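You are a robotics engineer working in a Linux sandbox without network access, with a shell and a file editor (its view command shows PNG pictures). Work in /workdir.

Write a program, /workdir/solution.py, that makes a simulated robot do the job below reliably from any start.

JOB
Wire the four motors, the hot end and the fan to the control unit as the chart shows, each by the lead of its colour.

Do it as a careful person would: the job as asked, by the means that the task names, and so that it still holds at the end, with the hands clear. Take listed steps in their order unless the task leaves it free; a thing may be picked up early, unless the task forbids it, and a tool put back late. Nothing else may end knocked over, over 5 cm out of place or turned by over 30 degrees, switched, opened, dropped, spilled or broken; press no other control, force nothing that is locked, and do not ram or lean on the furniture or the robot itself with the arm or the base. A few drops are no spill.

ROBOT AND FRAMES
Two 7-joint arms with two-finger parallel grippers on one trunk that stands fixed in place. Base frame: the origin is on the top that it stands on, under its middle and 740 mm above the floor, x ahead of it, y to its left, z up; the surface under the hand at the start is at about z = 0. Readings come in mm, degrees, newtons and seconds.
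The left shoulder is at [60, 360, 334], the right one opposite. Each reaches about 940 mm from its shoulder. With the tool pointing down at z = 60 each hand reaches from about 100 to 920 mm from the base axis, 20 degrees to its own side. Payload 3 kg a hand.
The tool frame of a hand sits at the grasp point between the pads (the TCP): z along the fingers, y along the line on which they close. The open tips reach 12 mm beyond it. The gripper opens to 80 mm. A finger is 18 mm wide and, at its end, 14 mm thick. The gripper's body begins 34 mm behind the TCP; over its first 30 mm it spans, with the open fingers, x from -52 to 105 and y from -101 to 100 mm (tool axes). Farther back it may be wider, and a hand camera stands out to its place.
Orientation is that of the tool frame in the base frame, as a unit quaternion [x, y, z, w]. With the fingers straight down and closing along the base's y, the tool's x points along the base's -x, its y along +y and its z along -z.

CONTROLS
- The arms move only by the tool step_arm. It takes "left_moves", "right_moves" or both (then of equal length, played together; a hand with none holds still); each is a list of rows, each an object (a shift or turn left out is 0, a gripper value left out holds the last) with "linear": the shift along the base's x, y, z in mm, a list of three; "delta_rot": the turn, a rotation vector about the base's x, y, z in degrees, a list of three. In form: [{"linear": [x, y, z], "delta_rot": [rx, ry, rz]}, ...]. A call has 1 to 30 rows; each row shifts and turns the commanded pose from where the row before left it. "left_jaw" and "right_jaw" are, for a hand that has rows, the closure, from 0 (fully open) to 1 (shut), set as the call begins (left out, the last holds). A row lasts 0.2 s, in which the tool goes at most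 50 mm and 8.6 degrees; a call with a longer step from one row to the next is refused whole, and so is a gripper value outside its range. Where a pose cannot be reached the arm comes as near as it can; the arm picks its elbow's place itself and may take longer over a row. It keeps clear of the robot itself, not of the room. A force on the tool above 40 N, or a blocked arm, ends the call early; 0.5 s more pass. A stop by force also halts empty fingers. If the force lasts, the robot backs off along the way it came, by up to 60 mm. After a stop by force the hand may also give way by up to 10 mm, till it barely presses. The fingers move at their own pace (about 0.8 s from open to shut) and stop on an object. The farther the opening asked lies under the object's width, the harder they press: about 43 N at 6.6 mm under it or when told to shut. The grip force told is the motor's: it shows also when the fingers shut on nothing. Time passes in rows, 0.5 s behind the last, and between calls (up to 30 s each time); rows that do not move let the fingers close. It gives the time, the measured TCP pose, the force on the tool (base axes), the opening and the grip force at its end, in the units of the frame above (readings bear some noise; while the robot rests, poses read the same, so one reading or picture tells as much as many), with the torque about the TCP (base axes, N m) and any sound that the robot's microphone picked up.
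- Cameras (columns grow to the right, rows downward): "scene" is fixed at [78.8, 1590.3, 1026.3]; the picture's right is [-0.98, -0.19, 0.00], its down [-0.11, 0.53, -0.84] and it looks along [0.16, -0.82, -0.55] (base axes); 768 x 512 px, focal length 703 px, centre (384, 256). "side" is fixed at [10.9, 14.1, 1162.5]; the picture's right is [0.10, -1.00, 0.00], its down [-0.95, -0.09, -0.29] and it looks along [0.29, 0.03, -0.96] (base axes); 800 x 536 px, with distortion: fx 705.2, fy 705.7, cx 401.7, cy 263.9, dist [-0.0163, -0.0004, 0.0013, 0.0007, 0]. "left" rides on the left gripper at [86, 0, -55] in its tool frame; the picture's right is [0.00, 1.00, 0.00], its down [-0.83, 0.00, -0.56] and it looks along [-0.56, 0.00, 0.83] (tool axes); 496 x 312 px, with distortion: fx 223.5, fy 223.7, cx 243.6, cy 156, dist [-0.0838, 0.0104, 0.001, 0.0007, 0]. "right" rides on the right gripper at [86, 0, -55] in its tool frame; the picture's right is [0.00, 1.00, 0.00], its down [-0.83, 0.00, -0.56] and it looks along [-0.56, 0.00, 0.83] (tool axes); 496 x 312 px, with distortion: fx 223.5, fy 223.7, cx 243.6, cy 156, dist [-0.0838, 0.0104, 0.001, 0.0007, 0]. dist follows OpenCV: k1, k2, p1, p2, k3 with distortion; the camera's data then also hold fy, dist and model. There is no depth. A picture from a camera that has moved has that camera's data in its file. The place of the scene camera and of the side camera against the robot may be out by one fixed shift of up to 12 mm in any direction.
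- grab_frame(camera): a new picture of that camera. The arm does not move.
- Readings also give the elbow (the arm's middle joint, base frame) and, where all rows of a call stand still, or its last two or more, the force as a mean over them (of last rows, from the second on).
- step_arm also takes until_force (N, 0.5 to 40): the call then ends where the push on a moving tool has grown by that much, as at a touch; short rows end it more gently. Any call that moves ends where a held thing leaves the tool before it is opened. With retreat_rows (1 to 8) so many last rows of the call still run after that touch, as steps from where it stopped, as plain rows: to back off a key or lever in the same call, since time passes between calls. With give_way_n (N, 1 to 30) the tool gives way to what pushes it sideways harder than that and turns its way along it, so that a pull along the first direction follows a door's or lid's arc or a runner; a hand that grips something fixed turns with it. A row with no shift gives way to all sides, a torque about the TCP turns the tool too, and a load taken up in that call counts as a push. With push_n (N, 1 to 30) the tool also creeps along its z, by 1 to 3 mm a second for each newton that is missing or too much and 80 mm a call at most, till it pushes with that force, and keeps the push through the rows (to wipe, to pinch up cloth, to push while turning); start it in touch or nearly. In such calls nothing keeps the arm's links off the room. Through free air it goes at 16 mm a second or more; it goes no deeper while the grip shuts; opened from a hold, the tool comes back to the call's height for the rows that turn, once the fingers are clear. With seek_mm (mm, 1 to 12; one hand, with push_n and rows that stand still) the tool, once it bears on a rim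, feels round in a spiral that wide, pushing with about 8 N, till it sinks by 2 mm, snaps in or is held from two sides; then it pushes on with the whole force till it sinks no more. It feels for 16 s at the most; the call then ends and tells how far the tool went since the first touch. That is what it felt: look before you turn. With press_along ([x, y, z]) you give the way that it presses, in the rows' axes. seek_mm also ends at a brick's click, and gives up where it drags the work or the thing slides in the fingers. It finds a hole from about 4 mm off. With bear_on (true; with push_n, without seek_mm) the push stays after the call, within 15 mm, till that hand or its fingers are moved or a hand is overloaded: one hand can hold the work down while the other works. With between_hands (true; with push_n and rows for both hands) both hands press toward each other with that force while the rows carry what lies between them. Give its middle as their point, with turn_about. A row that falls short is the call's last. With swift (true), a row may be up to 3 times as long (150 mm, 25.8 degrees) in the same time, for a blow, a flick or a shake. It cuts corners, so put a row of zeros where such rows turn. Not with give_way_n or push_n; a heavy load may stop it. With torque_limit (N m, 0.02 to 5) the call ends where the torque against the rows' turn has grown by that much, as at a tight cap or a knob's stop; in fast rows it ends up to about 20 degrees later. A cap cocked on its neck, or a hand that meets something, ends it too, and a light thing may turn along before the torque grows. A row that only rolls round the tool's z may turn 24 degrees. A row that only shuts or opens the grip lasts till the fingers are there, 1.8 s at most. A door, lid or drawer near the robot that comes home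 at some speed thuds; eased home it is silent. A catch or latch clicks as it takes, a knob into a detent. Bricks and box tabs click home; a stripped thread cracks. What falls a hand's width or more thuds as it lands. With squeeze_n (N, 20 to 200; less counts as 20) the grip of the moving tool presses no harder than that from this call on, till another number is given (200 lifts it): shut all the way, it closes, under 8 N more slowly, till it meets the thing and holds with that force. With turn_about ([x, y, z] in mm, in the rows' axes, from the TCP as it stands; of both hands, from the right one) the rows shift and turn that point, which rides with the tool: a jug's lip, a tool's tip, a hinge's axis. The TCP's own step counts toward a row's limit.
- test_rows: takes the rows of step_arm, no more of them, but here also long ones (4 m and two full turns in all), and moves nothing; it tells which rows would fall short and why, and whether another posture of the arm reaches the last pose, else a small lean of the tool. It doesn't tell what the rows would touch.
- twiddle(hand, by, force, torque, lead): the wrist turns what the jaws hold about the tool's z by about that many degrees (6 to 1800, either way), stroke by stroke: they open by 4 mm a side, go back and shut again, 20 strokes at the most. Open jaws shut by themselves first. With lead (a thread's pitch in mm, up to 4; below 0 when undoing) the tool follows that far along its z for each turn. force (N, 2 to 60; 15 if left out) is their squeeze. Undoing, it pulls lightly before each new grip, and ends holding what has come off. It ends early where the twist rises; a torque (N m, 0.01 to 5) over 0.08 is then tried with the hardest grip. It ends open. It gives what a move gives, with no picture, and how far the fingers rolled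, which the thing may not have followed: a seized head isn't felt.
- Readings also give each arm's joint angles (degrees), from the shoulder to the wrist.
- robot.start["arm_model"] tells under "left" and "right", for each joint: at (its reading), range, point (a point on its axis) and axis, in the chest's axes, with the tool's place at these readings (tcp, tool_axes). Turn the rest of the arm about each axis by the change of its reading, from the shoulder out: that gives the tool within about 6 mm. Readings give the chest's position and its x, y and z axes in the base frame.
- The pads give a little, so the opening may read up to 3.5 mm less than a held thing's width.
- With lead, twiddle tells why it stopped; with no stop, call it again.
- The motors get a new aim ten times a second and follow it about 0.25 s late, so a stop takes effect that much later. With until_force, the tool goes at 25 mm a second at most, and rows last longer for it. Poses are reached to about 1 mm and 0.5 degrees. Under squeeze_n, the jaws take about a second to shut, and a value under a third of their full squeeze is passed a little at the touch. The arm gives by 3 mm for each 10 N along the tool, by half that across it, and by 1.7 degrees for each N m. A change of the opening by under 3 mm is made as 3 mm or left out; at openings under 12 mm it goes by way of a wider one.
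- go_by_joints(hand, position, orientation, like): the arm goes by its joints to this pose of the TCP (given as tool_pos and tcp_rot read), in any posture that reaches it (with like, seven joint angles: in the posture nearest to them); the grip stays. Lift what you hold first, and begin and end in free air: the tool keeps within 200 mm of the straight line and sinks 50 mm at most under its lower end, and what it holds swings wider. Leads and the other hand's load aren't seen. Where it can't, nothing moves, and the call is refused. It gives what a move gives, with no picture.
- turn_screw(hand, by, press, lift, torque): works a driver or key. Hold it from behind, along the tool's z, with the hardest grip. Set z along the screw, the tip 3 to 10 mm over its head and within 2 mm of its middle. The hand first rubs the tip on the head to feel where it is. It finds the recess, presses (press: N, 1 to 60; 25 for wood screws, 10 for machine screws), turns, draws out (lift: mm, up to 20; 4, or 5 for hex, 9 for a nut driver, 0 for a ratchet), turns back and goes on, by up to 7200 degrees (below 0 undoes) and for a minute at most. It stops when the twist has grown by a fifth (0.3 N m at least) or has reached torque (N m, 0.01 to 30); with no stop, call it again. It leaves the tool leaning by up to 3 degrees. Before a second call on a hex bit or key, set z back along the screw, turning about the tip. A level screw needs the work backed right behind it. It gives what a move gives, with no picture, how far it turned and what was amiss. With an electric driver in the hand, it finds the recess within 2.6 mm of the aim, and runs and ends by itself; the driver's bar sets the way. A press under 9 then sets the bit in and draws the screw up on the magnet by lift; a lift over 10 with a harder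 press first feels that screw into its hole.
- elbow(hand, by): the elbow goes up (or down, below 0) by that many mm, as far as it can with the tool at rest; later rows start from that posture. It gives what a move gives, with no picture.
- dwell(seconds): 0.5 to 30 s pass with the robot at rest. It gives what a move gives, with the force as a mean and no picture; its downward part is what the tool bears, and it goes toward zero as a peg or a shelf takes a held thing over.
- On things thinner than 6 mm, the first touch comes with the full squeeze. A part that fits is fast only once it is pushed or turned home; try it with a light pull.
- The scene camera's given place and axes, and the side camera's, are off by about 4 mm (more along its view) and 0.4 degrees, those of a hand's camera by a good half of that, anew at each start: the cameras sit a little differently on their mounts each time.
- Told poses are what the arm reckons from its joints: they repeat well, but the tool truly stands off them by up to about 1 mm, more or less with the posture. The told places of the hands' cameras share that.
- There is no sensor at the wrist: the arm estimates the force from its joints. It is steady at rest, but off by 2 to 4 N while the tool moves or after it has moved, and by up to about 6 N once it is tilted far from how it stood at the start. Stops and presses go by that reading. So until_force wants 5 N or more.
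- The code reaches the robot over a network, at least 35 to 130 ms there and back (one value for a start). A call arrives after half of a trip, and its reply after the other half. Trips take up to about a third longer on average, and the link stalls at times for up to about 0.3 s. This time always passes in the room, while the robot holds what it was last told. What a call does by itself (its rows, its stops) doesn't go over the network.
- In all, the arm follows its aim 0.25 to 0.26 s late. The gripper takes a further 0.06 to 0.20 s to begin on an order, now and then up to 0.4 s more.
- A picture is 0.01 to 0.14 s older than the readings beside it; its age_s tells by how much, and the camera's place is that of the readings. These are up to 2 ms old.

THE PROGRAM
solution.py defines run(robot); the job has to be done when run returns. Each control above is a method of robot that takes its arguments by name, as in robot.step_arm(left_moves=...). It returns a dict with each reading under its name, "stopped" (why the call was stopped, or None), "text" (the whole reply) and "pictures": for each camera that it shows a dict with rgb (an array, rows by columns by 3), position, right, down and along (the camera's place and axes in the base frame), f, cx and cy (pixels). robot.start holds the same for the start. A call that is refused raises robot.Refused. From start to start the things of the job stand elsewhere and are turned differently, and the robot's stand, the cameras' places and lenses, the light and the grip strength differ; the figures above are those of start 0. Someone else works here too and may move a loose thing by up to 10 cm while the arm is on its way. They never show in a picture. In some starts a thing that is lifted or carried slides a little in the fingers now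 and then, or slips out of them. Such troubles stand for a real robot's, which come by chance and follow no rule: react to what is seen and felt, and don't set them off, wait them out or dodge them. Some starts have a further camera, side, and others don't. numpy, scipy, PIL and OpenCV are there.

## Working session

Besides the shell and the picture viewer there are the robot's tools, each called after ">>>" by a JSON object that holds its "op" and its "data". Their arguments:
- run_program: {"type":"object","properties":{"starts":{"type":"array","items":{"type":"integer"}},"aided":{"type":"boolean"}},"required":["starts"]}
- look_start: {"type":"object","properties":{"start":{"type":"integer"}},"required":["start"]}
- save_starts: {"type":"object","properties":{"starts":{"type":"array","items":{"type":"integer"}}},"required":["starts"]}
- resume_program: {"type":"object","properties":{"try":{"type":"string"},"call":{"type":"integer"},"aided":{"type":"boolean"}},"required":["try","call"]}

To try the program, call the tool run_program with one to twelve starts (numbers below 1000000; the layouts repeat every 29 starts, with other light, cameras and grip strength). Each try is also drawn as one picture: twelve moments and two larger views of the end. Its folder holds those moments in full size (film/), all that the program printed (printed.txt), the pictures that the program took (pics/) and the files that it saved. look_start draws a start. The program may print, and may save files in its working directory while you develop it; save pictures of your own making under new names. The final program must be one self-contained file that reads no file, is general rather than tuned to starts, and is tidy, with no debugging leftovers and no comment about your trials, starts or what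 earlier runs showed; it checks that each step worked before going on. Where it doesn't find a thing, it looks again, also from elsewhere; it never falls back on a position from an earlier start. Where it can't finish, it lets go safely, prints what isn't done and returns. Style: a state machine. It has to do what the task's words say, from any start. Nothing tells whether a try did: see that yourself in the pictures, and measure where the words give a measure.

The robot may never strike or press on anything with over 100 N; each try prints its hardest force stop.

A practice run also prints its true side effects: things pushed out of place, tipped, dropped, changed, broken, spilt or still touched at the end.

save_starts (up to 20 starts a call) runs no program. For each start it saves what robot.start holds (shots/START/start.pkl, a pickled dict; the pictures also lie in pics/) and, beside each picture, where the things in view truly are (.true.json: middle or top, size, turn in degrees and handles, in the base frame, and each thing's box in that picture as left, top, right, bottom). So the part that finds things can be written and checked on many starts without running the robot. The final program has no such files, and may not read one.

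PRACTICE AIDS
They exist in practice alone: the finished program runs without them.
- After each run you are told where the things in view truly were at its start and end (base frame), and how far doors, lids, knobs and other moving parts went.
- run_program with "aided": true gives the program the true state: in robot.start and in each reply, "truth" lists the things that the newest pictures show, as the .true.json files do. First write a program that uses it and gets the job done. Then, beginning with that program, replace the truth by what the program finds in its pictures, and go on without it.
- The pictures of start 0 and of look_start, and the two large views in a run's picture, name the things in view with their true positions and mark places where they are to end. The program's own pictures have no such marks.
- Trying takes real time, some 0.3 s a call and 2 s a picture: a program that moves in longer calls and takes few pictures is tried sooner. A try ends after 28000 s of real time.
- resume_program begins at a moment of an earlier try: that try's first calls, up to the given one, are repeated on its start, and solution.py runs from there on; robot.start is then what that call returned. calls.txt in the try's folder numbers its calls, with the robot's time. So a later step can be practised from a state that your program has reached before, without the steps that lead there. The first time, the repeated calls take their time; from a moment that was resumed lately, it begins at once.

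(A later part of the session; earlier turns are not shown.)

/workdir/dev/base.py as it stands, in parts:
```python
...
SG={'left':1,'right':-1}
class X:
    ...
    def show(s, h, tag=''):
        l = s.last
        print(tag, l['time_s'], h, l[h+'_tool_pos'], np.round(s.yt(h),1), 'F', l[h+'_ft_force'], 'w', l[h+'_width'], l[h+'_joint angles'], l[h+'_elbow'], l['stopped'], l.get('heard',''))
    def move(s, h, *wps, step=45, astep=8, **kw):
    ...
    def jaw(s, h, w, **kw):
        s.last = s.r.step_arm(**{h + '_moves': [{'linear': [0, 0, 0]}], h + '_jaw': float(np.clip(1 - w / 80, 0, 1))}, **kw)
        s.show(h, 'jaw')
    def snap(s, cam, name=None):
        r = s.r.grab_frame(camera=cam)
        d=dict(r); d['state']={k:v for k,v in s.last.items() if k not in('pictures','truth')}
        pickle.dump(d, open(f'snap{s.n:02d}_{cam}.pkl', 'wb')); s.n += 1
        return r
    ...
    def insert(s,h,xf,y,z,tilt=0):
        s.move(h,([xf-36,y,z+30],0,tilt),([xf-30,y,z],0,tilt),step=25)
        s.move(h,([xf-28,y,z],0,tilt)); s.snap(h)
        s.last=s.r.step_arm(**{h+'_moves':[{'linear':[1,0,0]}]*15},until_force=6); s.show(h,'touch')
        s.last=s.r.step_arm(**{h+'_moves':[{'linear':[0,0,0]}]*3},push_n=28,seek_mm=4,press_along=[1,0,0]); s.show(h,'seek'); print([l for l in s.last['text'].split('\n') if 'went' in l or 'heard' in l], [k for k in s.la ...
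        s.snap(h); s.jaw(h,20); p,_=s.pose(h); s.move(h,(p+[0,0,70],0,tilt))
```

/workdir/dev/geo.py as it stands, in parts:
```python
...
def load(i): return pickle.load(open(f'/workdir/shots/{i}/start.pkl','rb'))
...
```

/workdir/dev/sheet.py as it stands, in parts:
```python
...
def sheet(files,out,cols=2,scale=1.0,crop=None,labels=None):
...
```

```bash
cd /workdir; cat > dev/kin.py <<'E'
import numpy as np, pickle, re
from scipy.spatial.transform import Rotation as Rot
DOWN = np.diag([-1.0, 1.0, -1.0])
def Rz(a): return Rot.from_euler('z', a, degrees=True).as_matrix()
def Ry(a): return Rot.from_euler('y', a, degrees=True).as_matrix()
def frame(yaw, tilt=0): return Rz(yaw) @ Ry(-tilt) @ DOWN
class K:
    def __init__(s,start,h):
        m=start['arm_model'][h]; s.at=np.array(m['at']); s.rng=np.array(m['range']); c=np.array(start['chest position'])
        s.pt=np.array(m['point'])+c; s.ax=np.array(m['axis']); s.ax/=np.linalg.norm(s.ax,axis=1)[:,None]; s.tcp=np.array(m['tcp'])+c; s.R=np.array(m['tool_axes']).T
    def fk(s,q):
        R=np.eye(3);t=np.zeros(3);P=[];A=[]
        Rs=Rot.from_rotvec(s.ax*np.radians(q-s.at)[:,None]).as_matrix()
        for i in range(7):
            P.append(R@s.pt[i]+t);A.append(R@s.ax[i])
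            t=t+R@(s.pt[i]-Rs[i]@s.pt[i]);R=R@Rs[i]
        return R@s.tcp+t,R@s.R,np.array(P),np.array(A)
    def ik(s,q,p,R,w=np.ones(7),it=6):
        q=np.array(q,float)
        for _ in range(it):
            p0,R0,P,A=s.fk(q)
            J=np.vstack([np.cross(A,p0-P).T/1000,A.T])
            e=np.r_[(p-p0)/1000,Rot.from_matrix(R@R0.T).as_rotvec()]
            q+=np.degrees(w*(J.T@np.linalg.solve((J*w)@J.T+1e-7*np.eye(6),e)))
        return q
E
cat > dev/emu.py <<'E'
import sys; sys.path.insert(0,'dev')
from kin import *
st=pickle.load(open('shots/0/start.pkl','rb'))
for run,h in (('008','left'),('009','right')):
    k=K(st,h); L=[]
    for l in open(f'runs/{run}_start0/printed.txt'):
        if re.match(r'(move|seek|touch|drag|press) [\d.]+ '+h,l):
            g=re.findall(r'\[([^\]]*)\]',l); f=lambda t:np.array([float(v) for v in t.replace(',',' ').split()])
            L.append((f(g[0]),f(g[1]),f(g[3]),f(g[4])))
    for a,b in zip(L,L[1:]):
        q=a[2]
        if np.linalg.norm(a[0]-b[0])<60: continue
        for t in np.linspace(0,1,30)[1:]:
            q=k.ik(q,a[0]+t*(b[0]-a[0]),frame(*(a[1]+t*(b[1]-a[1]))),it=2)
        print(b[0],b[1],np.round(q-b[2]),np.round(k.fk(q)[2][3]-b[3]),b[2][[2,4,5]])
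E
python3 dev/emu.py
```

```text
[296.1 169.7  15.3] [-102.9    0.2] [-1.  0.  1.  0.  3. -0. -2.] [-0. -0. -0.] [-0.2 -1.7 -5.6]
[330.1 199.8 301.8] [-102.9    0.2] [-6.  0.  6.  0.  5. -0. -4.] [-13. -21.   1.] [-4.9 -3.6 60.8]
[329.7 199.5 428.7] [-103.1   -0.2] [ 0. -0. -0.  0. -0. -0. -0.] [ 0.  0. -0.] [-3.7 -2.9 81.2]
[292.3 129.8 430.6] [58. -0.] [-1. -0.  0. -0.  0.  0. -0.] [-1. -3. -1.] [32.6 25.7 87.6]
[302.8 146.3 340.6] [58.2 -0.1] [-0. -0.  0. -0.  0.  0. -0.] [-1. -1. -1.] [36.5 29.3 74.8]
[350.4 222.7 269.2] [58.2 -0.1] [-0. -0.  0.  0.  0.  0. -0.] [-1. -1. -1.] [34.2 27.  59.3]
[425.2 350.6  99.9] [-0.   0.2] [ 2.  0. -2. -0. -0. -0.  0.] [0. 0. 0.] [24.3 -0.5 16.9]
[453.6 351.1 117. ] [-0.3 -0.2] [ 0.  0. -1. -0. -0. -0.  0.] [-0.  0.  0.] [28.3 -0.8 22.3]
[419.1 449.5 350.3] [-0.   0.3] [ 0. -0. -0.  0. -0. -0.  0.] [-1.  0.  1.] [13.7  8.6 65.3]
[260.4  90.  119.6] [-96.8  -0.2] [ 1.  0. -2. -0. -0.  0.  0.] [3. 1. 0.] [42.4 17.9 21. ]
[259.9  88.9  16. ] [-96.8  -0.1] [-2.  0.  1. -1. -3.  0.  3.] [ 3.  3. -1.] [  5.7 -51.    2.5]
[400.8 100.7  89.9] [-0.  -0.2] [ 8. -0. -8.  0.  4. -0. -3.] [-6. -8.  0.] [ 20.5 -10.6  20.1]
[453.4  88.1 117.7] [0.  0.2] [-0.  0.  0. -0. -0. -0.  0.] [ 0.  0. -0.] [20.5 -9.2 27.3]
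[419.9 450.1 449.2] [-0.1 -0.1] [-0.  0.  0.  0.  0. -0. -0.] [-0. -1.  0.] [-6.3 -3.7 80.3]
[439.9 -77.6  28.3] [0. 0.] [ 0.  0. -0. -0. -0.  0.  0.] [0. 0. 1.] [  9.1 -14.6  15.3]
[331.5 -77.4  13. ] [0.  0.2] [-0.  0. -0. -0. -1.  0.  1.] [-0. -0.  0.] [  3.4 -17.3   4.4]
[ 448.5 -330.8  498. ] [ 0.2 -0.2] [-4.  0.  3.  0.  1. -0. -1.] [-2. 11.  1.] [-7.3 -3.5 86.4]
[407.7  32.7  27.6] [-0.5 -0.1] [ 2. -0. -2.  0.  3. -1. -2.] [-4.  4.  1.] [ 11.5 -16.3  21.2]
[316.6  32.5  16.7] [-0.5  0. ] [-0.  0.  0.  0. -0. -0.  0.] [ 1. -1. -0.] [  9.4 -18.2  14.1]
[ 450.8 -330.8  499.9] [ 0.1 -0.1] [-5.  0.  3.  0.  2. -0. -2.] [-2. 12.  1.] [-10.   -5.2  86.7]
[213.7  68.1  99.6] [93.2  0. ] [ 8. -1. -8.  0.  4. -0. -3.] [-10.   4.   1.] [ 20.9 -10.6  23.3]
[214.3  67.6  16. ] [92.8  0. ] [-2.  0.  1. -0. -2.  0.  2.] [ 4. -1. -1.] [  9.4 -20.   12.2]
[300.9  -0.8 421.4] [92.8  0. ] [-0. -0.  0.  0.  0. -0. -0.] [-1. -0. -0.] [12.6  5.2 73.9]
[ 425.5 -189.2  100.4] [0.5 0.1] [-6.  0.  6.  0. -1. -0.  1.] [ 1. -3. -0.] [ 2.9 -1.1 19.5]
[ 451.9 -190.3  117.9] [-0.2 -0.2] [ 0.  0. -0. -0.  0. -0. -0.] [-0.  0.  0.] [ 3.7 -0.9 24.4]
[ 449.6 -329.8  499.8] [-0.2  0.2] [ 1. -0. -1. -0. -1.  0.  1.] [-0. -3. -0.] [-5.2 -2.2 86.1]
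[255.7   0.6 119.7] [78.2 -0.4] [-1. -0.  1. -0.  0.  0. -0.] [ 0.  0. -0.] [16.9 -2.4 23.8]
[256.    0.6  15.8] [78.2 -0. ] [ 1.  0. -1.  0.  1. -0. -1.] [-2.  1.  0.] [  6.2 -18.5   7.3]
[399.2  24.6  89.3] [0.  0.3] [ 3.  0. -3. -0.  2.  0. -1.] [-4.  4.  0.] [-1.9  1.5 25.4]
[451.8  23.7 118.4] [ 0.  -0.1] [ 0.  0.  0.  0.  0. -0. -0.] [0. 0. 0.] [-1.8  1.  32.9]
[ 449.7 -330.3  499.3] [0.2 0.3] [ 1. -0. -1.  0. -1.  0.  0.] [ 0. -2. -1.] [-18.1  -9.3  86.9]
```

```bash
cd /workdir; cat dev/base.py > solution.py; sed -n '/^class K/,$p' dev/kin.py >> solution.py; cat >> solution.py <<'E'
def posture(k,h,p,yaw,tilt):
    sg=SG[h]; az=np.degrees(np.arctan2(p[1]-360*sg,p[0]-60))
    q=np.array([-sg*az,0,0,140,0,40,sg*(yaw-az)],float)
    p0,R0,_,_=k.fk(q)
    for t in np.linspace(0,1,9)[1:]:
        q=k.ik(q,p0+t*(np.array(p)-p0),frame(yaw,tilt*t),it=2)
    return q
def run(robot):
    x = X(robot); t=time.time()
    KK={h:K(robot.start,h) for h in SG}
    def go(h,p,yaw,tilt=0):
        q=posture(KK[h],h,p,yaw,tilt)
        x.last=robot.go_by_joints(hand=h,position=list(p),orientation=Rot.from_matrix(frame(yaw,tilt)).as_quat().tolist(),like=q.tolist()); x.show(h,'go'); print(np.round(q,1))
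    go('left',[430,330,420],0)
    go('right',[420,-270,150],0)
    x.jaw('right',0)
    for y,z in ((-270,46),(-110,46),(-190,46),(-270,50),(-262,46)):
        x.move('right',([420,y,60],0),([435,y,z],0)); x.move('right',([436,y,z],0))
        x.last=robot.step_arm(right_moves=[{'linear':[1,0,0]}]*25,until_force=5); x.show('right','touch'); print(x.last['right_wrist_torque'])
        x.move('right',([425,y,z],0))
    # block height over the control unit and the plate's front
    for p in ([430,0,30],[440,-270,30],[440,-150,30]):
        x.move('right',([400,p[1],60],0),([p[0],p[1],70],0))
        x.last=robot.step_arm(right_moves=[{'linear':[0,0,-2]}]*29,until_force=5); x.show('right','down')
        x.move('right',([p[0],p[1],70],0))
    go('right',[250,0,150],150); go('right',[400,-400,150],-90); go('right',[430,-330,420],0)
    for h in SG:
        x.jaw(h,80)
    for h in SG:
        for p in ([380,SG[h]*110,286],[380,SG[h]*380,286],[480,SG[h]*300,166],[300,SG[h]*300,166]):
            go(h,p,0,-34); x.snap(h)
        go(h,[430,330*SG[h],420],0)
    print('real',time.time()-t)
E
```

```text
(no output)
```

>>> {"op": "run_program", "data": {"starts": [0]}}

```text
start 0: the program ran to its end; ended at 98 s after 55 calls; force stops 0; side effects: none; picture: runs/010_start0/film.png
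truly, at the start (base frame, mm): red lead middle [380.0, 377.0, 3.0]; red plug middle [424.0, 200.0, 6.0], turned -166.0 degrees; red plug middle [328.0, 552.0, 6.0], turned 17.0 degrees; green lead middle [343.0, 344.0, 4.0]; green plug middle [296.0, 168.0, 6.0], turned 167.0 degrees; green plug middle [412.0, 513.0, 6.0], turned -26.0 degrees; blue lead middle [369.0, 210.0, 3.0]; blue plug middle [407.0, 31.0, 6.0], turned -168.0 degrees; blue plug middle [330.0, 389.0, 6.0], turned 13.0 degrees; yellow lead middle [223.0, -113.0, 3.0]; yellow plug middle [232.0, -296.0, 6.0], turned -177.0 degrees; yellow plug middle [214.0, 69.0, 6.0], turned 3.0 degrees; orange lead middle [411.0, -258.0, 3.0]; orange plug middle [382.0, -439.0, 6.0], turned 171.0 degrees; orange plug middle [442.0, -77.0, 6.0], turned -7.0 degrees; purple lead middle [448.0, -275.0, 4.0]
truly, at the end (base frame, mm): red lead middle [380.0, 377.0, 3.0]; red plug middle [424.0, 200.0, 6.0], turned -166.0 degrees; red plug middle [328.0, 552.0, 6.0], turned 17.0 degrees; green lead middle [343.0, 344.0, 4.0]; green plug middle [296.0, 168.0, 6.0], turned 167.0 degrees; green plug middle [412.0, 513.0, 6.0], turned -26.0 degrees; blue lead middle [369.0, 210.0, 3.0]; blue plug middle [407.0, 31.0, 6.0], turned -168.0 degrees; blue plug middle [330.0, 389.0, 6.0], turned 13.0 degrees; yellow lead middle [223.0, -113.0, 3.0]; yellow plug middle [232.0, -296.0, 6.0], turned -177.0 degrees; yellow plug middle [214.0, 69.0, 6.0], turned 3.0 degrees; orange lead middle [411.0, -258.0, 3.0]; orange plug middle [382.0, -439.0, 6.0], turned 171.0 degrees; orange plug middle [442.0, -77.0, 6.0], turned -7.0 degrees; purple lead middle [448.0, -275.0, 4.0]
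, 0.0, 27.0, 83.4] [65.0, -361.2, 660.9] None 
[ -6.7 -13.7  -0.  166.5  -0.   27.2  83.3]
go 75.9 right [430.0, -330.2, 419.9] [-0.   0.2] F [2.0, -0.1, -0.4] w 0.0 [4.6, -34.3, 0.1, 138.6, -0.2, 75.5, 4.7] [-49.9, -368.9, 642.0] None 
[  4.6 -34.2  -0.  138.5  -0.   75.7   4.6]
jaw 76.6 left [430.0, 329.6, 419.9] [-0.2 -0. ] F [-0.6, 0.0, 0.0] w 79.9 [4.7, -34.2, 0.1, 138.5, -0.2, 75.7, 4.6] [-49.3, 369.0, 642.0] None 
jaw 78.0 right [430.2, -330.3, 419.5] [-0.1  0.2] F [2.0, -0.1, -0.5] w 79.9 [4.6, -34.3, 0.1, 138.6, -0.2, 75.5, 4.8] [-49.0, -369.0, 642.0] None 
go 79.6 left [379.9, 109.8, 286.0] [ -0.1 -34. ] F [-1.4, -0.5, 0.6] w 79.9 [31.6, -3.3, -1.6, 128.1, 16.3, 85.6, 24.4] [115.9, 327.9, 654.1] None 
[ 34.7  -3.2  -4.6 128.1  16.1  85.5  24.5]
go 81.5 left [380.1, 380.2, 286.2] [  0.2 -33.8] F [0.5, -0.7, 0.2] w 79.9 [-2.9, -14.4, 0.2, 139.5, -1.4, 88.7, -2.1] [61.1, 359.9, 661.0] None 
[ -3.3 -14.3   0.6 139.5  -1.4  88.7  -2.3]
go 83.0 left [480.3, 299.5, 166.2] [  0.1 -34.1] F [-0.3, 0.8, 0.7] w 79.9 [6.4, 13.2, 0.2, 125.8, 3.9, 74.8, 4.5] [212.1, 343.1, 623.0] None 
[  7.   13.2  -0.5 125.9   3.9  74.7   4.4]
go 84.8 left [299.6, 300.3, 166.2] [  0.1 -33.8] F [0.4, -0.4, 0.7] w 79.9 [12.0, -13.8, -2.1, 160.1, 5.8, 67.2, 6.4] [65.0, 362.0, 661.0] None 
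[ 12.7 -13.5  -2.6 159.9   5.6  67.2   6.6]
go 87.0 left [429.6, 330.0, 419.7] [-0.2  0. ] F [1.0, 1.1, -0.3] w 79.9 [4.4, -34.2, 0.2, 138.5, 0.1, 75.7, 4.4] [-49.1, 367.9, 642.0] None 
[  4.6 -34.2   0.  138.5   0.   75.7   4.6]
go 89.4 right [380.1, -110.3, 285.8] [ -0.1 -34.2] F [1.6, -0.1, -0.8] w 79.9 [32.7, -3.2, -2.7, 128.0, 16.2, 85.7, 24.5] [117.0, -327.9, 654.0] None 
[ 34.7  -3.3  -4.6 128.1  16.1  85.5  24.5]
go 92.0 right [380.8, -379.5, 286.2] [  0.2 -34. ] F [1.0, 0.8, -2.0] w 79.9 [-3.3, -14.2, 0.7, 139.3, -1.4, 88.9, -2.5] [63.1, -359.1, 661.1] None 
[ -3.3 -14.3   0.6 139.5  -1.4  88.7  -2.3]
go 94.3 right [479.9, -299.7, 165.6] [  0.2 -34. ] F [1.4, 0.9, -0.4] w 79.9 [6.4, 13.2, 0.2, 126.0, 3.8, 74.7, 4.3] [210.9, -342.9, 622.9] None 
[  7.   13.2  -0.5 125.9   3.9  74.7   4.3]
go 96.2 right [299.9, -300.2, 166.1] [  0.1 -34. ] F [0.6, 0.8, -0.1] w 79.9 [11.9, -13.6, -1.9, 159.9, 5.7, 67.3, 6.2] [66.0, -361.0, 661.1] None 
[ 12.7 -13.5  -2.7 159.9   5.5  67.2   6.6]
go 98.4 right [430.3, -329.9, 419.5] [ 0.2 -0.1] F [0.8, 0.6, -0.6] w 79.9 [4.7, -34.1, -0.1, 138.4, 0.0, 75.7, 4.4] [-48.0, -368.8, 642.0] None 
[  4.6 -34.2  -0.  138.5  -0.   75.7   4.6]
real 50.67684555053711
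```

```bash
cd /workdir; grep -E "^(touch|down|go)" runs/010_start0/printed.txt; ls runs/010_start0 runs/010_start0/pics | head -60; cat dev/base.py; cat dev/geo.py; cat dev/kin.py; cat dev/sheet.py
```

```text
go 1.5 left [430.0, 329.8, 420.1] [-0.2  0.2] F [0.5, -0.4, -0.7] w 79.9 [4.7, -34.2, 0.1, 138.5, -0.2, 75.6, 4.6] [-49.3, 369.0, 642.0] None 
go 3.8 right [420.0, -270.4, 150.2] [-0.1  0.1] F [1.4, 0.0, 0.6] w 79.9 [10.7, -9.1, 3.5, 161.6, 1.3, 27.4, 13.2] [90.1, -348.8, 658.9] None 
touch 9.8 right [443.5, -269.7, 46.6] [-0.  -0.1] F [0.3, 0.8, 0.3] w 0.0 [12.9, 14.8, 0.3, 155.5, -0.4, 9.7, 13.6] [215.9, -323.9, 617.9] stopped in row 10 (right hand): the force on the tool changed by as much as was asked; the commanded pose now lies on the row's line, as far along as the tool got 
touch 17.5 right [453.6, -110.5, 45.5] [-0.2  0.3] F [0.1, -0.5, -0.4] w 0.0 [31.0, 21.3, 1.0, 142.6, -2.2, 15.8, 34.3] [224.0, -260.0, 598.0] stopped in row 20 (right hand): the force on the tool changed by as much as was asked; the commanded pose now lies on the row's line, as far along as the tool got 
touch 25.5 right [456.6, -190.0, 46.4] [-0.2 -0.2] F [-1.0, -0.6, -0.1] w 0.0 [22.4, 18.1, 0.6, 148.8, -1.1, 13.3, 24.3] [222.9, -292.1, 608.9] stopped in row 23 (right hand): the force on the tool changed by as much as was asked; the commanded pose now lies on the row's line, as far along as the tool got 
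touch 30.9 right [444.0, -270.0, 49.9] [-0.1  0.3] F [0.8, -0.8, 0.6] w 0.0 [13.2, 14.2, 0.0, 155.9, -0.2, 9.7, 13.5] [213.1, -323.9, 619.8] stopped in row 10 (right hand): the force on the tool changed by as much as was asked; the commanded pose now lies on the row's line, as far along as the tool got 
touch 35.9 right [443.7, -262.0, 46.5] [0.5 0.5] F [0.2, 0.3, 0.8] w 0.0 [14.1, 15.0, 0.1, 155.4, -0.5, 9.2, 14.4] [217.0, -320.1, 617.9] stopped in row 10 (right hand): the force on the tool changed by as much as was asked; the commanded pose now lies on the row's line, as far along as the tool got 
down 45.5 right [430.6, 0.8, 13.7] [-0.1 -0.1] F [0.4, 0.7, 1.9] w 0.0 [42.0, 31.2, 1.8, 131.1, -2.9, 17.8, 46.4] [232.1, -200.9, 562.0] stopped in row 29 (right hand): the force on the tool changed by as much as was asked; the commanded pose now lies on the row's line, as far along as the tool got 
down 55.2 right [439.7, -268.9, 16.0] [-0.1  0. ] F [0.7, -0.9, 2.5] w 0.0 [14.5, 21.1, -0.5, 154.5, 2.0, 4.5, 12.2] [245.2, -313.1, 598.9] stopped in row 29 (right hand): the force on the tool changed by as much as was asked; the commanded pose now lies on the row's line, as far along as the tool got 
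down 64.0 right [440.6, -149.8, 12.8] [0.2 0. ] F [2.0, 0.5, 2.6] w 0.0 [27.8, 24.6, 0.7, 146.6, -1.6, 8.7, 29.9] [242.1, -263.0, 587.0] None 
go 68.5 right [249.8, -0.2, 149.8] [149.9  -0.4] F [1.5, 0.5, 0.6] w 0.0 [51.0, -3.6, 11.5, 155.0, 0.9, 28.5, -88.3] [85.1, -303.0, 654.9] None 
go 73.3 right [400.2, -400.1, 149.9] [-90.2  -0. ] F [2.1, 0.7, 1.3] w 0.0 [-6.6, -13.7, -0.1, 166.6, 0.0, 27.0, 83.4] [65.0, -361.2, 660.9] None 
go 75.9 right [430.0, -330.2, 419.9] [-0.   0.2] F [2.0, -0.1, -0.4] w 0.0 [4.6, -34.3, 0.1, 138.6, -0.2, 75.5, 4.7] [-49.9, -368.9, 642.0] None 
go 79.6 left [379.9, 109.8, 286.0] [ -0.1 -34. ] F [-1.4, -0.5, 0.6] w 79.9 [31.6, -3.3, -1.6, 128.1, 16.3, 85.6, 24.4] [115.9, 327.9, 654.1] None 
go 81.5 left [380.1, 380.2, 286.2] [  0.2 -33.8] F [0.5, -0.7, 0.2] w 79.9 [-2.9, -14.4, 0.2, 139.5, -1.4, 88.7, -2.1] [61.1, 359.9, 661.0] None 
go 83.0 left [480.3, 299.5, 166.2] [  0.1 -34.1] F [-0.3, 0.8, 0.7] w 79.9 [6.4, 13.2, 0.2, 125.8, 3.9, 74.8, 4.5] [212.1, 343.1, 623.0] None 
go 84.8 left [299.6, 300.3, 166.2] [  0.1 -33.8] F [0.4, -0.4, 0.7] w 79.9 [12.0, -13.8, -2.1, 160.1, 5.8, 67.2, 6.4] [65.0, 362.0, 661.0] None 
go 87.0 left [429.6, 330.0, 419.7] [-0.2  0. ] F [1.0, 1.1, -0.3] w 79.9 [4.4, -34.2, 0.2, 138.5, 0.1, 75.7, 4.4] [-49.1, 367.9, 642.0] None 
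go 89.4 right [380.1, -110.3, 285.8] [ -0.1 -34.2] F [1.6, -0.1, -0.8] w 79.9 [32.7, -3.2, -2.7, 128.0, 16.2, 85.7, 24.5] [117.0, -327.9, 654.0] None 
go 92.0 right [380.8, -379.5, 286.2] [  0.2 -34. ] F [1.0, 0.8, -2.0] w 79.9 [-3.3, -14.2, 0.7, 139.3, -1.4, 88.9, -2.5] [63.1, -359.1, 661.1] None 
go 94.3 right [479.9, -299.7, 165.6] [  0.2 -34. ] F [1.4, 0.9, -0.4] w 79.9 [6.4, 13.2, 0.2, 126.0, 3.8, 74.7, 4.3] [210.9, -342.9, 622.9] None 
go 96.2 right [299.9, -300.2, 166.1] [  0.1 -34. ] F [0.6, 0.8, -0.1] w 79.9 [11.9, -13.6, -1.9, 159.9, 5.7, 67.3, 6.2] [66.0, -361.0, 661.1] None 
go 98.4 right [430.3, -329.9, 419.5] [ 0.2 -0.1] F [0.8, 0.6, -0.6] w 79.9 [4.7, -34.1, -0.1, 138.4, 0.0, 75.7, 4.4] [-48.0, -368.8, 642.0] None 
runs/010_start0:
calls.txt
film
film.png
pics
printed.txt
snap00_left.pkl
snap01_left.pkl
snap02_left.pkl
snap03_left.pkl
snap04_right.pkl
snap05_right.pkl
snap06_right.pkl
snap07_right.pkl
solution.py

runs/010_start0/pics:
000_left.json
000_left.png
000_right.json
000_right.png
000_scene.json
000_scene.png
000_side.json
000_side.png
050_left.json
050_left.png
052_left.json
052_left.png
054_left.json
054_left.png
057_left.json
057_left.png
060_right.json
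060_right.png
063_right.json
063_right.png
065_right.json
065_right.png
067_right.json
067_right.png
import numpy as np, pickle, time
from scipy.spatial.transform import Rotation as Rot
DOWN = np.diag([-1.0, 1.0, -1.0])
def Rz(a): return Rot.from_euler('z', a, degrees=True).as_matrix()
def Ry(a): return Rot.from_euler('y', a, degrees=True).as_matrix()
def frame(yaw, tilt=0): return Rz(yaw) @ Ry(-tilt) @ DOWN
SG={'left':1,'right':-1}
class X:
    def __init__(s, robot):
        s.r = robot; s.last = robot.start; s.n = 0
    def pose(s, h):
        return np.array(s.last[h + '_tool_pos'], float), Rot.from_quat(s.last[h + '_tcp_rot']).as_matrix()
    def centre(s,h,p):
        return np.degrees(np.arctan2(p[1]-360*SG[h],p[0]-60))-45*SG[h]
    def yt(s,h):
        p,R=s.pose(h); yaw=np.degrees(np.arctan2(-R[0,1],R[1,1])); c=s.centre(h,p)
        yaw=(yaw-c+180)%360-180+c
        z=Rz(-yaw)@R[:,2]
        return yaw,np.degrees(np.arctan2(z[0],-z[2]))
    def show(s, h, tag=''):
        l = s.last
        print(tag, l['time_s'], h, l[h+'_tool_pos'], np.round(s.yt(h),1), 'F', l[h+'_ft_force'], 'w', l[h+'_width'], l[h+'_joint angles'], l[h+'_elbow'], l['stopped'], l.get('heard',''))
    def move(s, h, *wps, step=45, astep=8, **kw):
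        p0, R0 = s.pose(h); y0,t0=s.yt(h); rows=[]; pp,RR=p0,R0
        for wp in wps:
            p=np.array(wp[0],float); y=wp[1] if len(wp)>1 else y0; t=wp[2] if len(wp)>2 else 0
            n=max(1,int(np.ceil(max(np.linalg.norm(p-p0)/step,np.hypot(y-y0,t-t0)/astep))))
            for k in range(1,n+1):
                a=k/n; q=p0+a*(p-p0); R=frame(y0+a*(y-y0),t0+a*(t-t0))
                rows.append({'linear':(q-pp).tolist(),'delta_rot':Rot.from_matrix(R@RR.T).as_rotvec(degrees=True).tolist()}); pp,RR=q,R
            p0,y0,t0=p,y,t
        for i in range(0, len(rows), 30):
            s.last = s.r.step_arm(**{h + '_moves': rows[i:i + 30]}, **kw)
            if s.last['stopped']: break
        s.show(h, 'move')
        return s.last
    def jaw(s, h, w, **kw):
        s.last = s.r.step_arm(**{h + '_moves': [{'linear': [0, 0, 0]}], h + '_jaw': float(np.clip(1 - w / 80, 0, 1))}, **kw)
        s.show(h, 'jaw')
    def snap(s, cam, name=None):
        r = s.r.grab_frame(camera=cam)
        d=dict(r); d['state']={k:v for k,v in s.last.items() if k not in('pictures','truth')}
        pickle.dump(d, open(f'snap{s.n:02d}_{cam}.pkl', 'wb')); s.n += 1
        return r
    def plugs(s,col,cam='side'):
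        r=s.snap(cam); out=[t for t in r['truth'] if t['name']==col+' plug'] if isinstance(r['truth'],list) else [t for t in r['truth']['things'] if t['name']==col+' plug']
        print(out); return out
    def insert(s,h,xf,y,z,tilt=0):
        s.move(h,([xf-36,y,z+30],0,tilt),([xf-30,y,z],0,tilt),step=25)
        s.move(h,([xf-28,y,z],0,tilt)); s.snap(h)
        s.last=s.r.step_arm(**{h+'_moves':[{'linear':[1,0,0]}]*15},until_force=6); s.show(h,'touch')
        s.last=s.r.step_arm(**{h+'_moves':[{'linear':[0,0,0]}]*3},push_n=28,seek_mm=4,press_along=[1,0,0]); s.show(h,'seek'); print([l for l in s.last['text'].split('\n') if 'went' in l or 'heard' in l], [k for k in s.last if not k.startswith(('left','right'))])
        s.snap(h); s.jaw(h,20); p,_=s.pose(h); s.move(h,(p+[0,0,70],0,tilt))
import numpy as np, cv2, pickle, json
def project(cam,P):
    P=np.asarray(P,float); sh=P.shape[:-1]; P=P.reshape(-1,3)-np.asarray(cam['position'])
    R=np.array([cam['right'],cam['down'],cam['along']])
    Q=P@R.T; z=np.maximum(Q[:,2],1e-3); x=Q[:,0]/z;y=Q[:,1]/z
    d=cam.get('dist')
    if d is not None:
        k1,k2,p1,p2,k3=d; r2=x*x+y*y; g=1+k1*r2+k2*r2*r2+k3*r2**3
        x,y=x*g+2*p1*x*y+p2*(r2+2*x*x),y*g+p1*(r2+2*y*y)+2*p2*x*y
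    return np.stack([cam['f']*x+cam['cx'],cam.get('fy',cam['f'])*y+cam['cy']],-1).reshape(sh+(2,))
def ortho(cam,x0,x1,y0,y1,res,z):
    xs=np.arange(x1,x0,-res);ys=np.arange(y1,y0,-res)
    X,Y=np.meshgrid(xs,ys,indexing='ij')
    uv=project(cam,np.stack([X,Y,np.full_like(X,z)],-1)).astype(np.float32)
    return cv2.remap(cam['rgb'],uv[...,0],uv[...,1],cv2.INTER_CUBIC)
def load(i): return pickle.load(open(f'/workdir/shots/{i}/start.pkl','rb'))
from PIL import Image, ImageDraw
def plane_view(cam,o,u,v,ur,vr,res,grid=10,lab=True):
    """image of the plane o+a*u+b*v ; a to the right, b upward"""
    a=np.arange(ur[0],ur[1],res)+res/2;b=np.arange(vr[1],vr[0],-res)-res/2
    A,B=np.meshgrid(a,b)
    P=np.asarray(o,float)+A[...,None]*np.asarray(u,float)+B[...,None]*np.asarray(v,float)
    uv=project(cam,P).astype(np.float32)
    im=Image.fromarray(cv2.remap(cam['rgb'],uv[...,0],uv[...,1],cv2.INTER_CUBIC))
    d=ImageDraw.Draw(im)
    if grid:
        for t in np.arange(np.ceil(ur[0]/grid)*grid,ur[1],grid):
            for s in np.arange(np.ceil(vr[0]/grid)*grid,vr[1],grid):
                x=(t-ur[0])/res;y=(vr[1]-s)/res
                d.line([x-2,y,x+2,y],fill=(0,255,255));d.line([x,y-2,x,y+2],fill=(0,255,255))
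            d.text(((t-ur[0])/res-8,im.height-12),'%g'%t,fill=(255,255,0))
        for s in np.arange(np.ceil(vr[0]/grid)*grid,vr[1],grid): d.text((0,(vr[1]-s)/res-6),'%g'%s,fill=(255,255,0))
    return im
def snap(run,n):
    import glob
    r=pickle.load(open(glob.glob(f'/workdir/runs/{run}*/snap{n:02d}_*.pkl')[0],'rb'))
    return list(r['pictures'].values())[0]
def ray(cam,uv):
    K=np.array([[cam['f'],0,cam['cx']],[0,cam.get('fy',cam['f']),cam['cy']],[0,0,1]])
    p=cv2.undistortPoints(np.array([[uv]],float),K,np.asarray(cam.get('dist',np.zeros(5)),float))[0,0]
    d=p[0]*np.asarray(cam['right'])+p[1]*np.asarray(cam['down'])+np.asarray(cam['along'])
    return d/np.linalg.norm(d)
def tri(obs):
    A=np.zeros((3,3));b=np.zeros(3)
    for cam,uv in obs:
        d=ray(cam,uv);M=np.eye(3)-np.outer(d,d);A+=M;b+=M@cam['position']
    return np.linalg.solve(A,b)
import numpy as np, pickle, re
from scipy.spatial.transform import Rotation as Rot
DOWN = np.diag([-1.0, 1.0, -1.0])
def Rz(a): return Rot.from_euler('z', a, degrees=True).as_matrix()
def Ry(a): return Rot.from_euler('y', a, degrees=True).as_matrix()
def frame(yaw, tilt=0): return Rz(yaw) @ Ry(-tilt) @ DOWN
class K:
    def __init__(s,start,h):
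        m=start['arm_model'][h]; s.at=np.array(m['at']); s.rng=np.array(m['range']); c=np.array(start['chest position'])
        s.pt=np.array(m['point'])+c; s.ax=np.array(m['axis']); s.ax/=np.linalg.norm(s.ax,axis=1)[:,None]; s.tcp=np.array(m['tcp'])+c; s.R=np.array(m['tool_axes']).T
    def fk(s,q):
        R=np.eye(3);t=np.zeros(3);P=[];A=[]
        Rs=Rot.from_rotvec(s.ax*np.radians(q-s.at)[:,None]).as_matrix()
        for i in range(7):
            P.append(R@s.pt[i]+t);A.append(R@s.ax[i])
            t=t+R@(s.pt[i]-Rs[i]@s.pt[i]);R=R@Rs[i]
        return R@s.tcp+t,R@s.R,np.array(P),np.array(A)
    def ik(s,q,p,R,w=np.ones(7),it=6):
        q=np.array(q,float)
        for _ in range(it):
            p0,R0,P,A=s.fk(q)
            J=np.vstack([np.cross(A,p0-P).T/1000,A.T])
            e=np.r_[(p-p0)/1000,Rot.from_matrix(R@R0.T).as_rotvec()]
            q+=np.degrees(w*(J.T@np.linalg.solve((J*w)@J.T+1e-7*np.eye(6),e)))
        return q
import sys
from PIL import Image, ImageDraw
def sheet(files,out,cols=2,scale=1.0,crop=None,labels=None):
    ims=[Image.open(f).convert('RGB') if isinstance(f,str) else f for f in files]
    if crop: ims=[i.crop(crop) for i in ims]
    ims=[i.resize((int(i.width*scale),int(i.height*scale)),Image.LANCZOS) for i in ims]
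    w=max(i.width for i in ims);h=max(i.height for i in ims)
    rows=(len(ims)+cols-1)//cols
    S=Image.new('RGB',(w*cols,h*rows))
    for k,i in enumerate(ims):
        S.paste(i,((k%cols)*w,(k//cols)*h))
        t=labels[k] if labels else (files[k][-30:] if isinstance(files[k],str) else str(k))
        ImageDraw.Draw(S).text(((k%cols)*w+3,(k//cols)*h+3),t,fill=(255,0,255))
    S.save(out)
```

```bash
cd /workdir; cat solution.py | sed -n '/^def run/,$p'; cat dev/emu.py; ls shots/0 shots/0/pics; cat shots/0/pics/000_left.json; python3 -c "
import json
t=json.load(open('shots/0/pics/000_side.true.json'))
print(json.dumps(t)[:3500])"
```

```text
def run(robot):
    x = X(robot); t=time.time()
    KK={h:K(robot.start,h) for h in SG}
    def go(h,p,yaw,tilt=0):
        q=posture(KK[h],h,p,yaw,tilt)
        x.last=robot.go_by_joints(hand=h,position=list(p),orientation=Rot.from_matrix(frame(yaw,tilt)).as_quat().tolist(),like=q.tolist()); x.show(h,'go'); print(np.round(q,1))
    go('left',[430,330,420],0)
    go('right',[420,-270,150],0)
    x.jaw('right',0)
    for y,z in ((-270,46),(-110,46),(-190,46),(-270,50),(-262,46)):
        x.move('right',([420,y,60],0),([435,y,z],0)); x.move('right',([436,y,z],0))
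        x.last=robot.step_arm(right_moves=[{'linear':[1,0,0]}]*25,until_force=5); x.show('right','touch'); print(x.last['right_wrist_torque'])
        x.move('right',([425,y,z],0))
    # block height over the control unit and the plate's front
    for p in ([430,0,30],[440,-270,30],[440,-150,30]):
        x.move('right',([400,p[1],60],0),([p[0],p[1],70],0))
        x.last=robot.step_arm(right_moves=[{'linear':[0,0,-2]}]*29,until_force=5); x.show('right','down')
        x.move('right',([p[0],p[1],70],0))
    go('right',[250,0,150],150); go('right',[400,-400,150],-90); go('right',[430,-330,420],0)
    for h in SG:
        x.jaw(h,80)
    for h in SG:
        for p in ([380,SG[h]*110,286],[380,SG[h]*380,286],[480,SG[h]*300,166],[300,SG[h]*300,166]):
            go(h,p,0,-34); x.snap(h)
        go(h,[430,330*SG[h],420],0)
    print('real',time.time()-t)
import sys; sys.path.insert(0,'dev')
from kin import *
st=pickle.load(open('shots/0/start.pkl','rb'))
for run,h in (('008','left'),('009','right')):
    k=K(st,h); L=[]
    for l in open(f'runs/{run}_start0/printed.txt'):
        if re.match(r'(move|seek|touch|drag|press) [\d.]+ '+h,l):
            g=re.findall(r'\[([^\]]*)\]',l); f=lambda t:np.array([float(v) for v in t.replace(',',' ').split()])
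            L.append((f(g[0]),f(g[1]),f(g[3]),f(g[4])))
    for a,b in zip(L,L[1:]):
        q=a[2]
        if np.linalg.norm(a[0]-b[0])<60: continue
        for t in np.linspace(0,1,30)[1:]:
            q=k.ik(q,a[0]+t*(b[0]-a[0]),frame(*(a[1]+t*(b[1]-a[1]))),it=2)
        print(b[0],b[1],np.round(q-b[2]),np.round(k.fk(q)[2][3]-b[3]),b[2][[2,4,5]])
shots/0:
pics
start.pkl

shots/0/pics:
000_left.json
000_left.png
000_left.true.json
000_right.json
000_right.png
000_right.true.json
000_scene.json
000_scene.png
000_scene.true.json
000_side.json
000_side.png
000_side.true.json
{"position": [438.5, 233.5, 344.1], "right": [0.0002, 1.0, -0.0001], "down": [0.826, -0.0002, 0.5637], "along": [0.5637, -0.0002, -0.826], "f": 223.5, "cx": 243.6, "cy": 156.0, "fy": 223.7, "dist": [-0.0838, 0.0104, 0.001, 0.0007, 0], "model": "radial", "age_s": 0.116}{"time_s": 0.0, "things": [{"name": "red lead", "centre": [380.0, 377.0, 3.0], "corners": [[333.0, 534.0, 6.0], [333.0, 534.0, 6.0], [419.0, 217.0, 6.0], [419.0, 217.0, 6.0]], "top_z": 6.0, "box": [118, 222, 306, 254]}, {"name": "red plug", "centre": [424.0, 200.0, 6.0], "size": [16.0, 11.0, 40.0], "yaw": -166.0, "tilt": 90, "foot_top_z": [0.0, 11.0], "box": [306, 216, 330, 228]}, {"name": "red plug", "centre": [328.0, 552.0, 6.0], "size": [16.0, 11.0, 40.0], "yaw": 17.0, "tilt": 90, "foot_top_z": [0.0, 11.0], "box": [95, 249, 119, 262]}, {"name": "green lead", "centre": [343.0, 344.0, 4.0], "corners": [[404.0, 497.0, 7.0], [300.0, 186.0, 6.0], [300.0, 186.0, 6.0], [404.0, 497.0, 7.0]], "top_z": 7.0, "box": [147, 216, 315, 292]}, {"name": "green plug", "centre": [296.0, 168.0, 6.0], "size": [16.0, 11.0, 40.0], "yaw": 167.0, "tilt": 90, "foot_top_z": [0.0, 11.0], "box": [314, 288, 339, 302]}, {"name": "green plug", "centre": [412.0, 513.0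, 6.0], "size": [16.0, 11.0, 40.0], "yaw": -26.0, "tilt": 88, "foot_top_z": [0.0, 12.0], "box": [128, 204, 149, 219]}, {"name": "blue lead", "centre": [369.0, 210.0, 3.0], "corners": [[334.0, 372.0, 7.0], [334.0, 372.0, 7.0], [403.0, 49.0, 6.0], [403.0, 49.0, 6.0]], "top_z": 7.0, "box": [212, 239, 402, 262]}, {"name": "blue plug", "centre": [407.0, 31.0, 6.0], "size": [16.0, 11.0, 40.0], "yaw": -168.0, "tilt": 90, "foot_top_z": [0.0, 11.0], "box": [402, 234, 425, 246]}, {"name": "blue plug", "centre": [330.0, 389.0, 6.0], "size": [16.0, 11.0, 40.0], "yaw": 13.0, "tilt": 87, "foot_top_z": [0.0, 13.0], "box": [188, 257, 212, 269]}, {"name": "yellow lead", "centre": [223.0, -113.0, 3.0], "corners": [[215.0, 51.0, 6.0], [215.0, 51.0, 6.0], [231.0, -278.0, 6.0], [231.0, -278.0, 6.0]], "top_z": 6.0, "box": [392, 343, 590, 364]}, {"name": "yellow plug", "centre": [232.0, -296.0, 6.0], "size": [16.0, 11.0, 40.0], "yaw": -177.0, "tilt": 90, "foot_top_z": [0.0, 11.0], "box": [590, 353, 615, 365]}, {"name": "yellow plug", "centre": [214.0, 69.0, 6.0], "size": [16.0, 11.0, 40.0], "yaw": 3.0, "tilt": 90, "foot_top_z": [0.0, 11.0], "box": [367, 342, 392, 354]}, {"name": "orange lead", "centre": [411.0, -258.0, 3.0], "corners": [[439.0, -95.0, 6.0], [385.0, -421.0, 6.0], [385.0, -421.0, 6.0], [439.0, -95.0, 6.0]], "top_z": 6.0, "box": [489, 228, 677, 278]}, {"name": "orange plug", "centre": [382.0, -439.0, 6.0], "size": [16.0, 11.0, 40.0], "yaw": 171.0, "tilt": 90, "foot_top_z": [0.0, 11.0], "box": [676, 272, 699, 286]}, {"name": "orange plug", "centre": [442.0, -77.0, 6.0], "size": [16.0, 11.0, 40.0], "yaw": -7.0, "tilt": 90, "foot_top_z": [0.0, 11.0], "box": [465, 220, 489, 233]}, {"name": "purple lead", "centre": [448.0, -275.0, 4.0], "corners": [[377.0, -127.0, 6.0], [377.0, -127.0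, 6.0], [494.0, -432.0, 6.0], [494.0, -432.0, 6.0]], "top_z": 6.0, "box": [505, 215, 682, 265]}]}
```

```bash
cd /workdir; python3 -c "
import sys; sys.path.insert(0,'dev')
from geo import *; from sheet import *
ims=[Image.fromarray(snap('010',n)['rgb']) for n in range(8)]
sheet(ims,'view/a.png',cols=2,scale=1.5)
sheet([f'shots/{i}/pics/000_left.png' for i in range(1,29,1)],'view/b.png',cols=4,scale=0.9)
"
```

```text
(no output)
```

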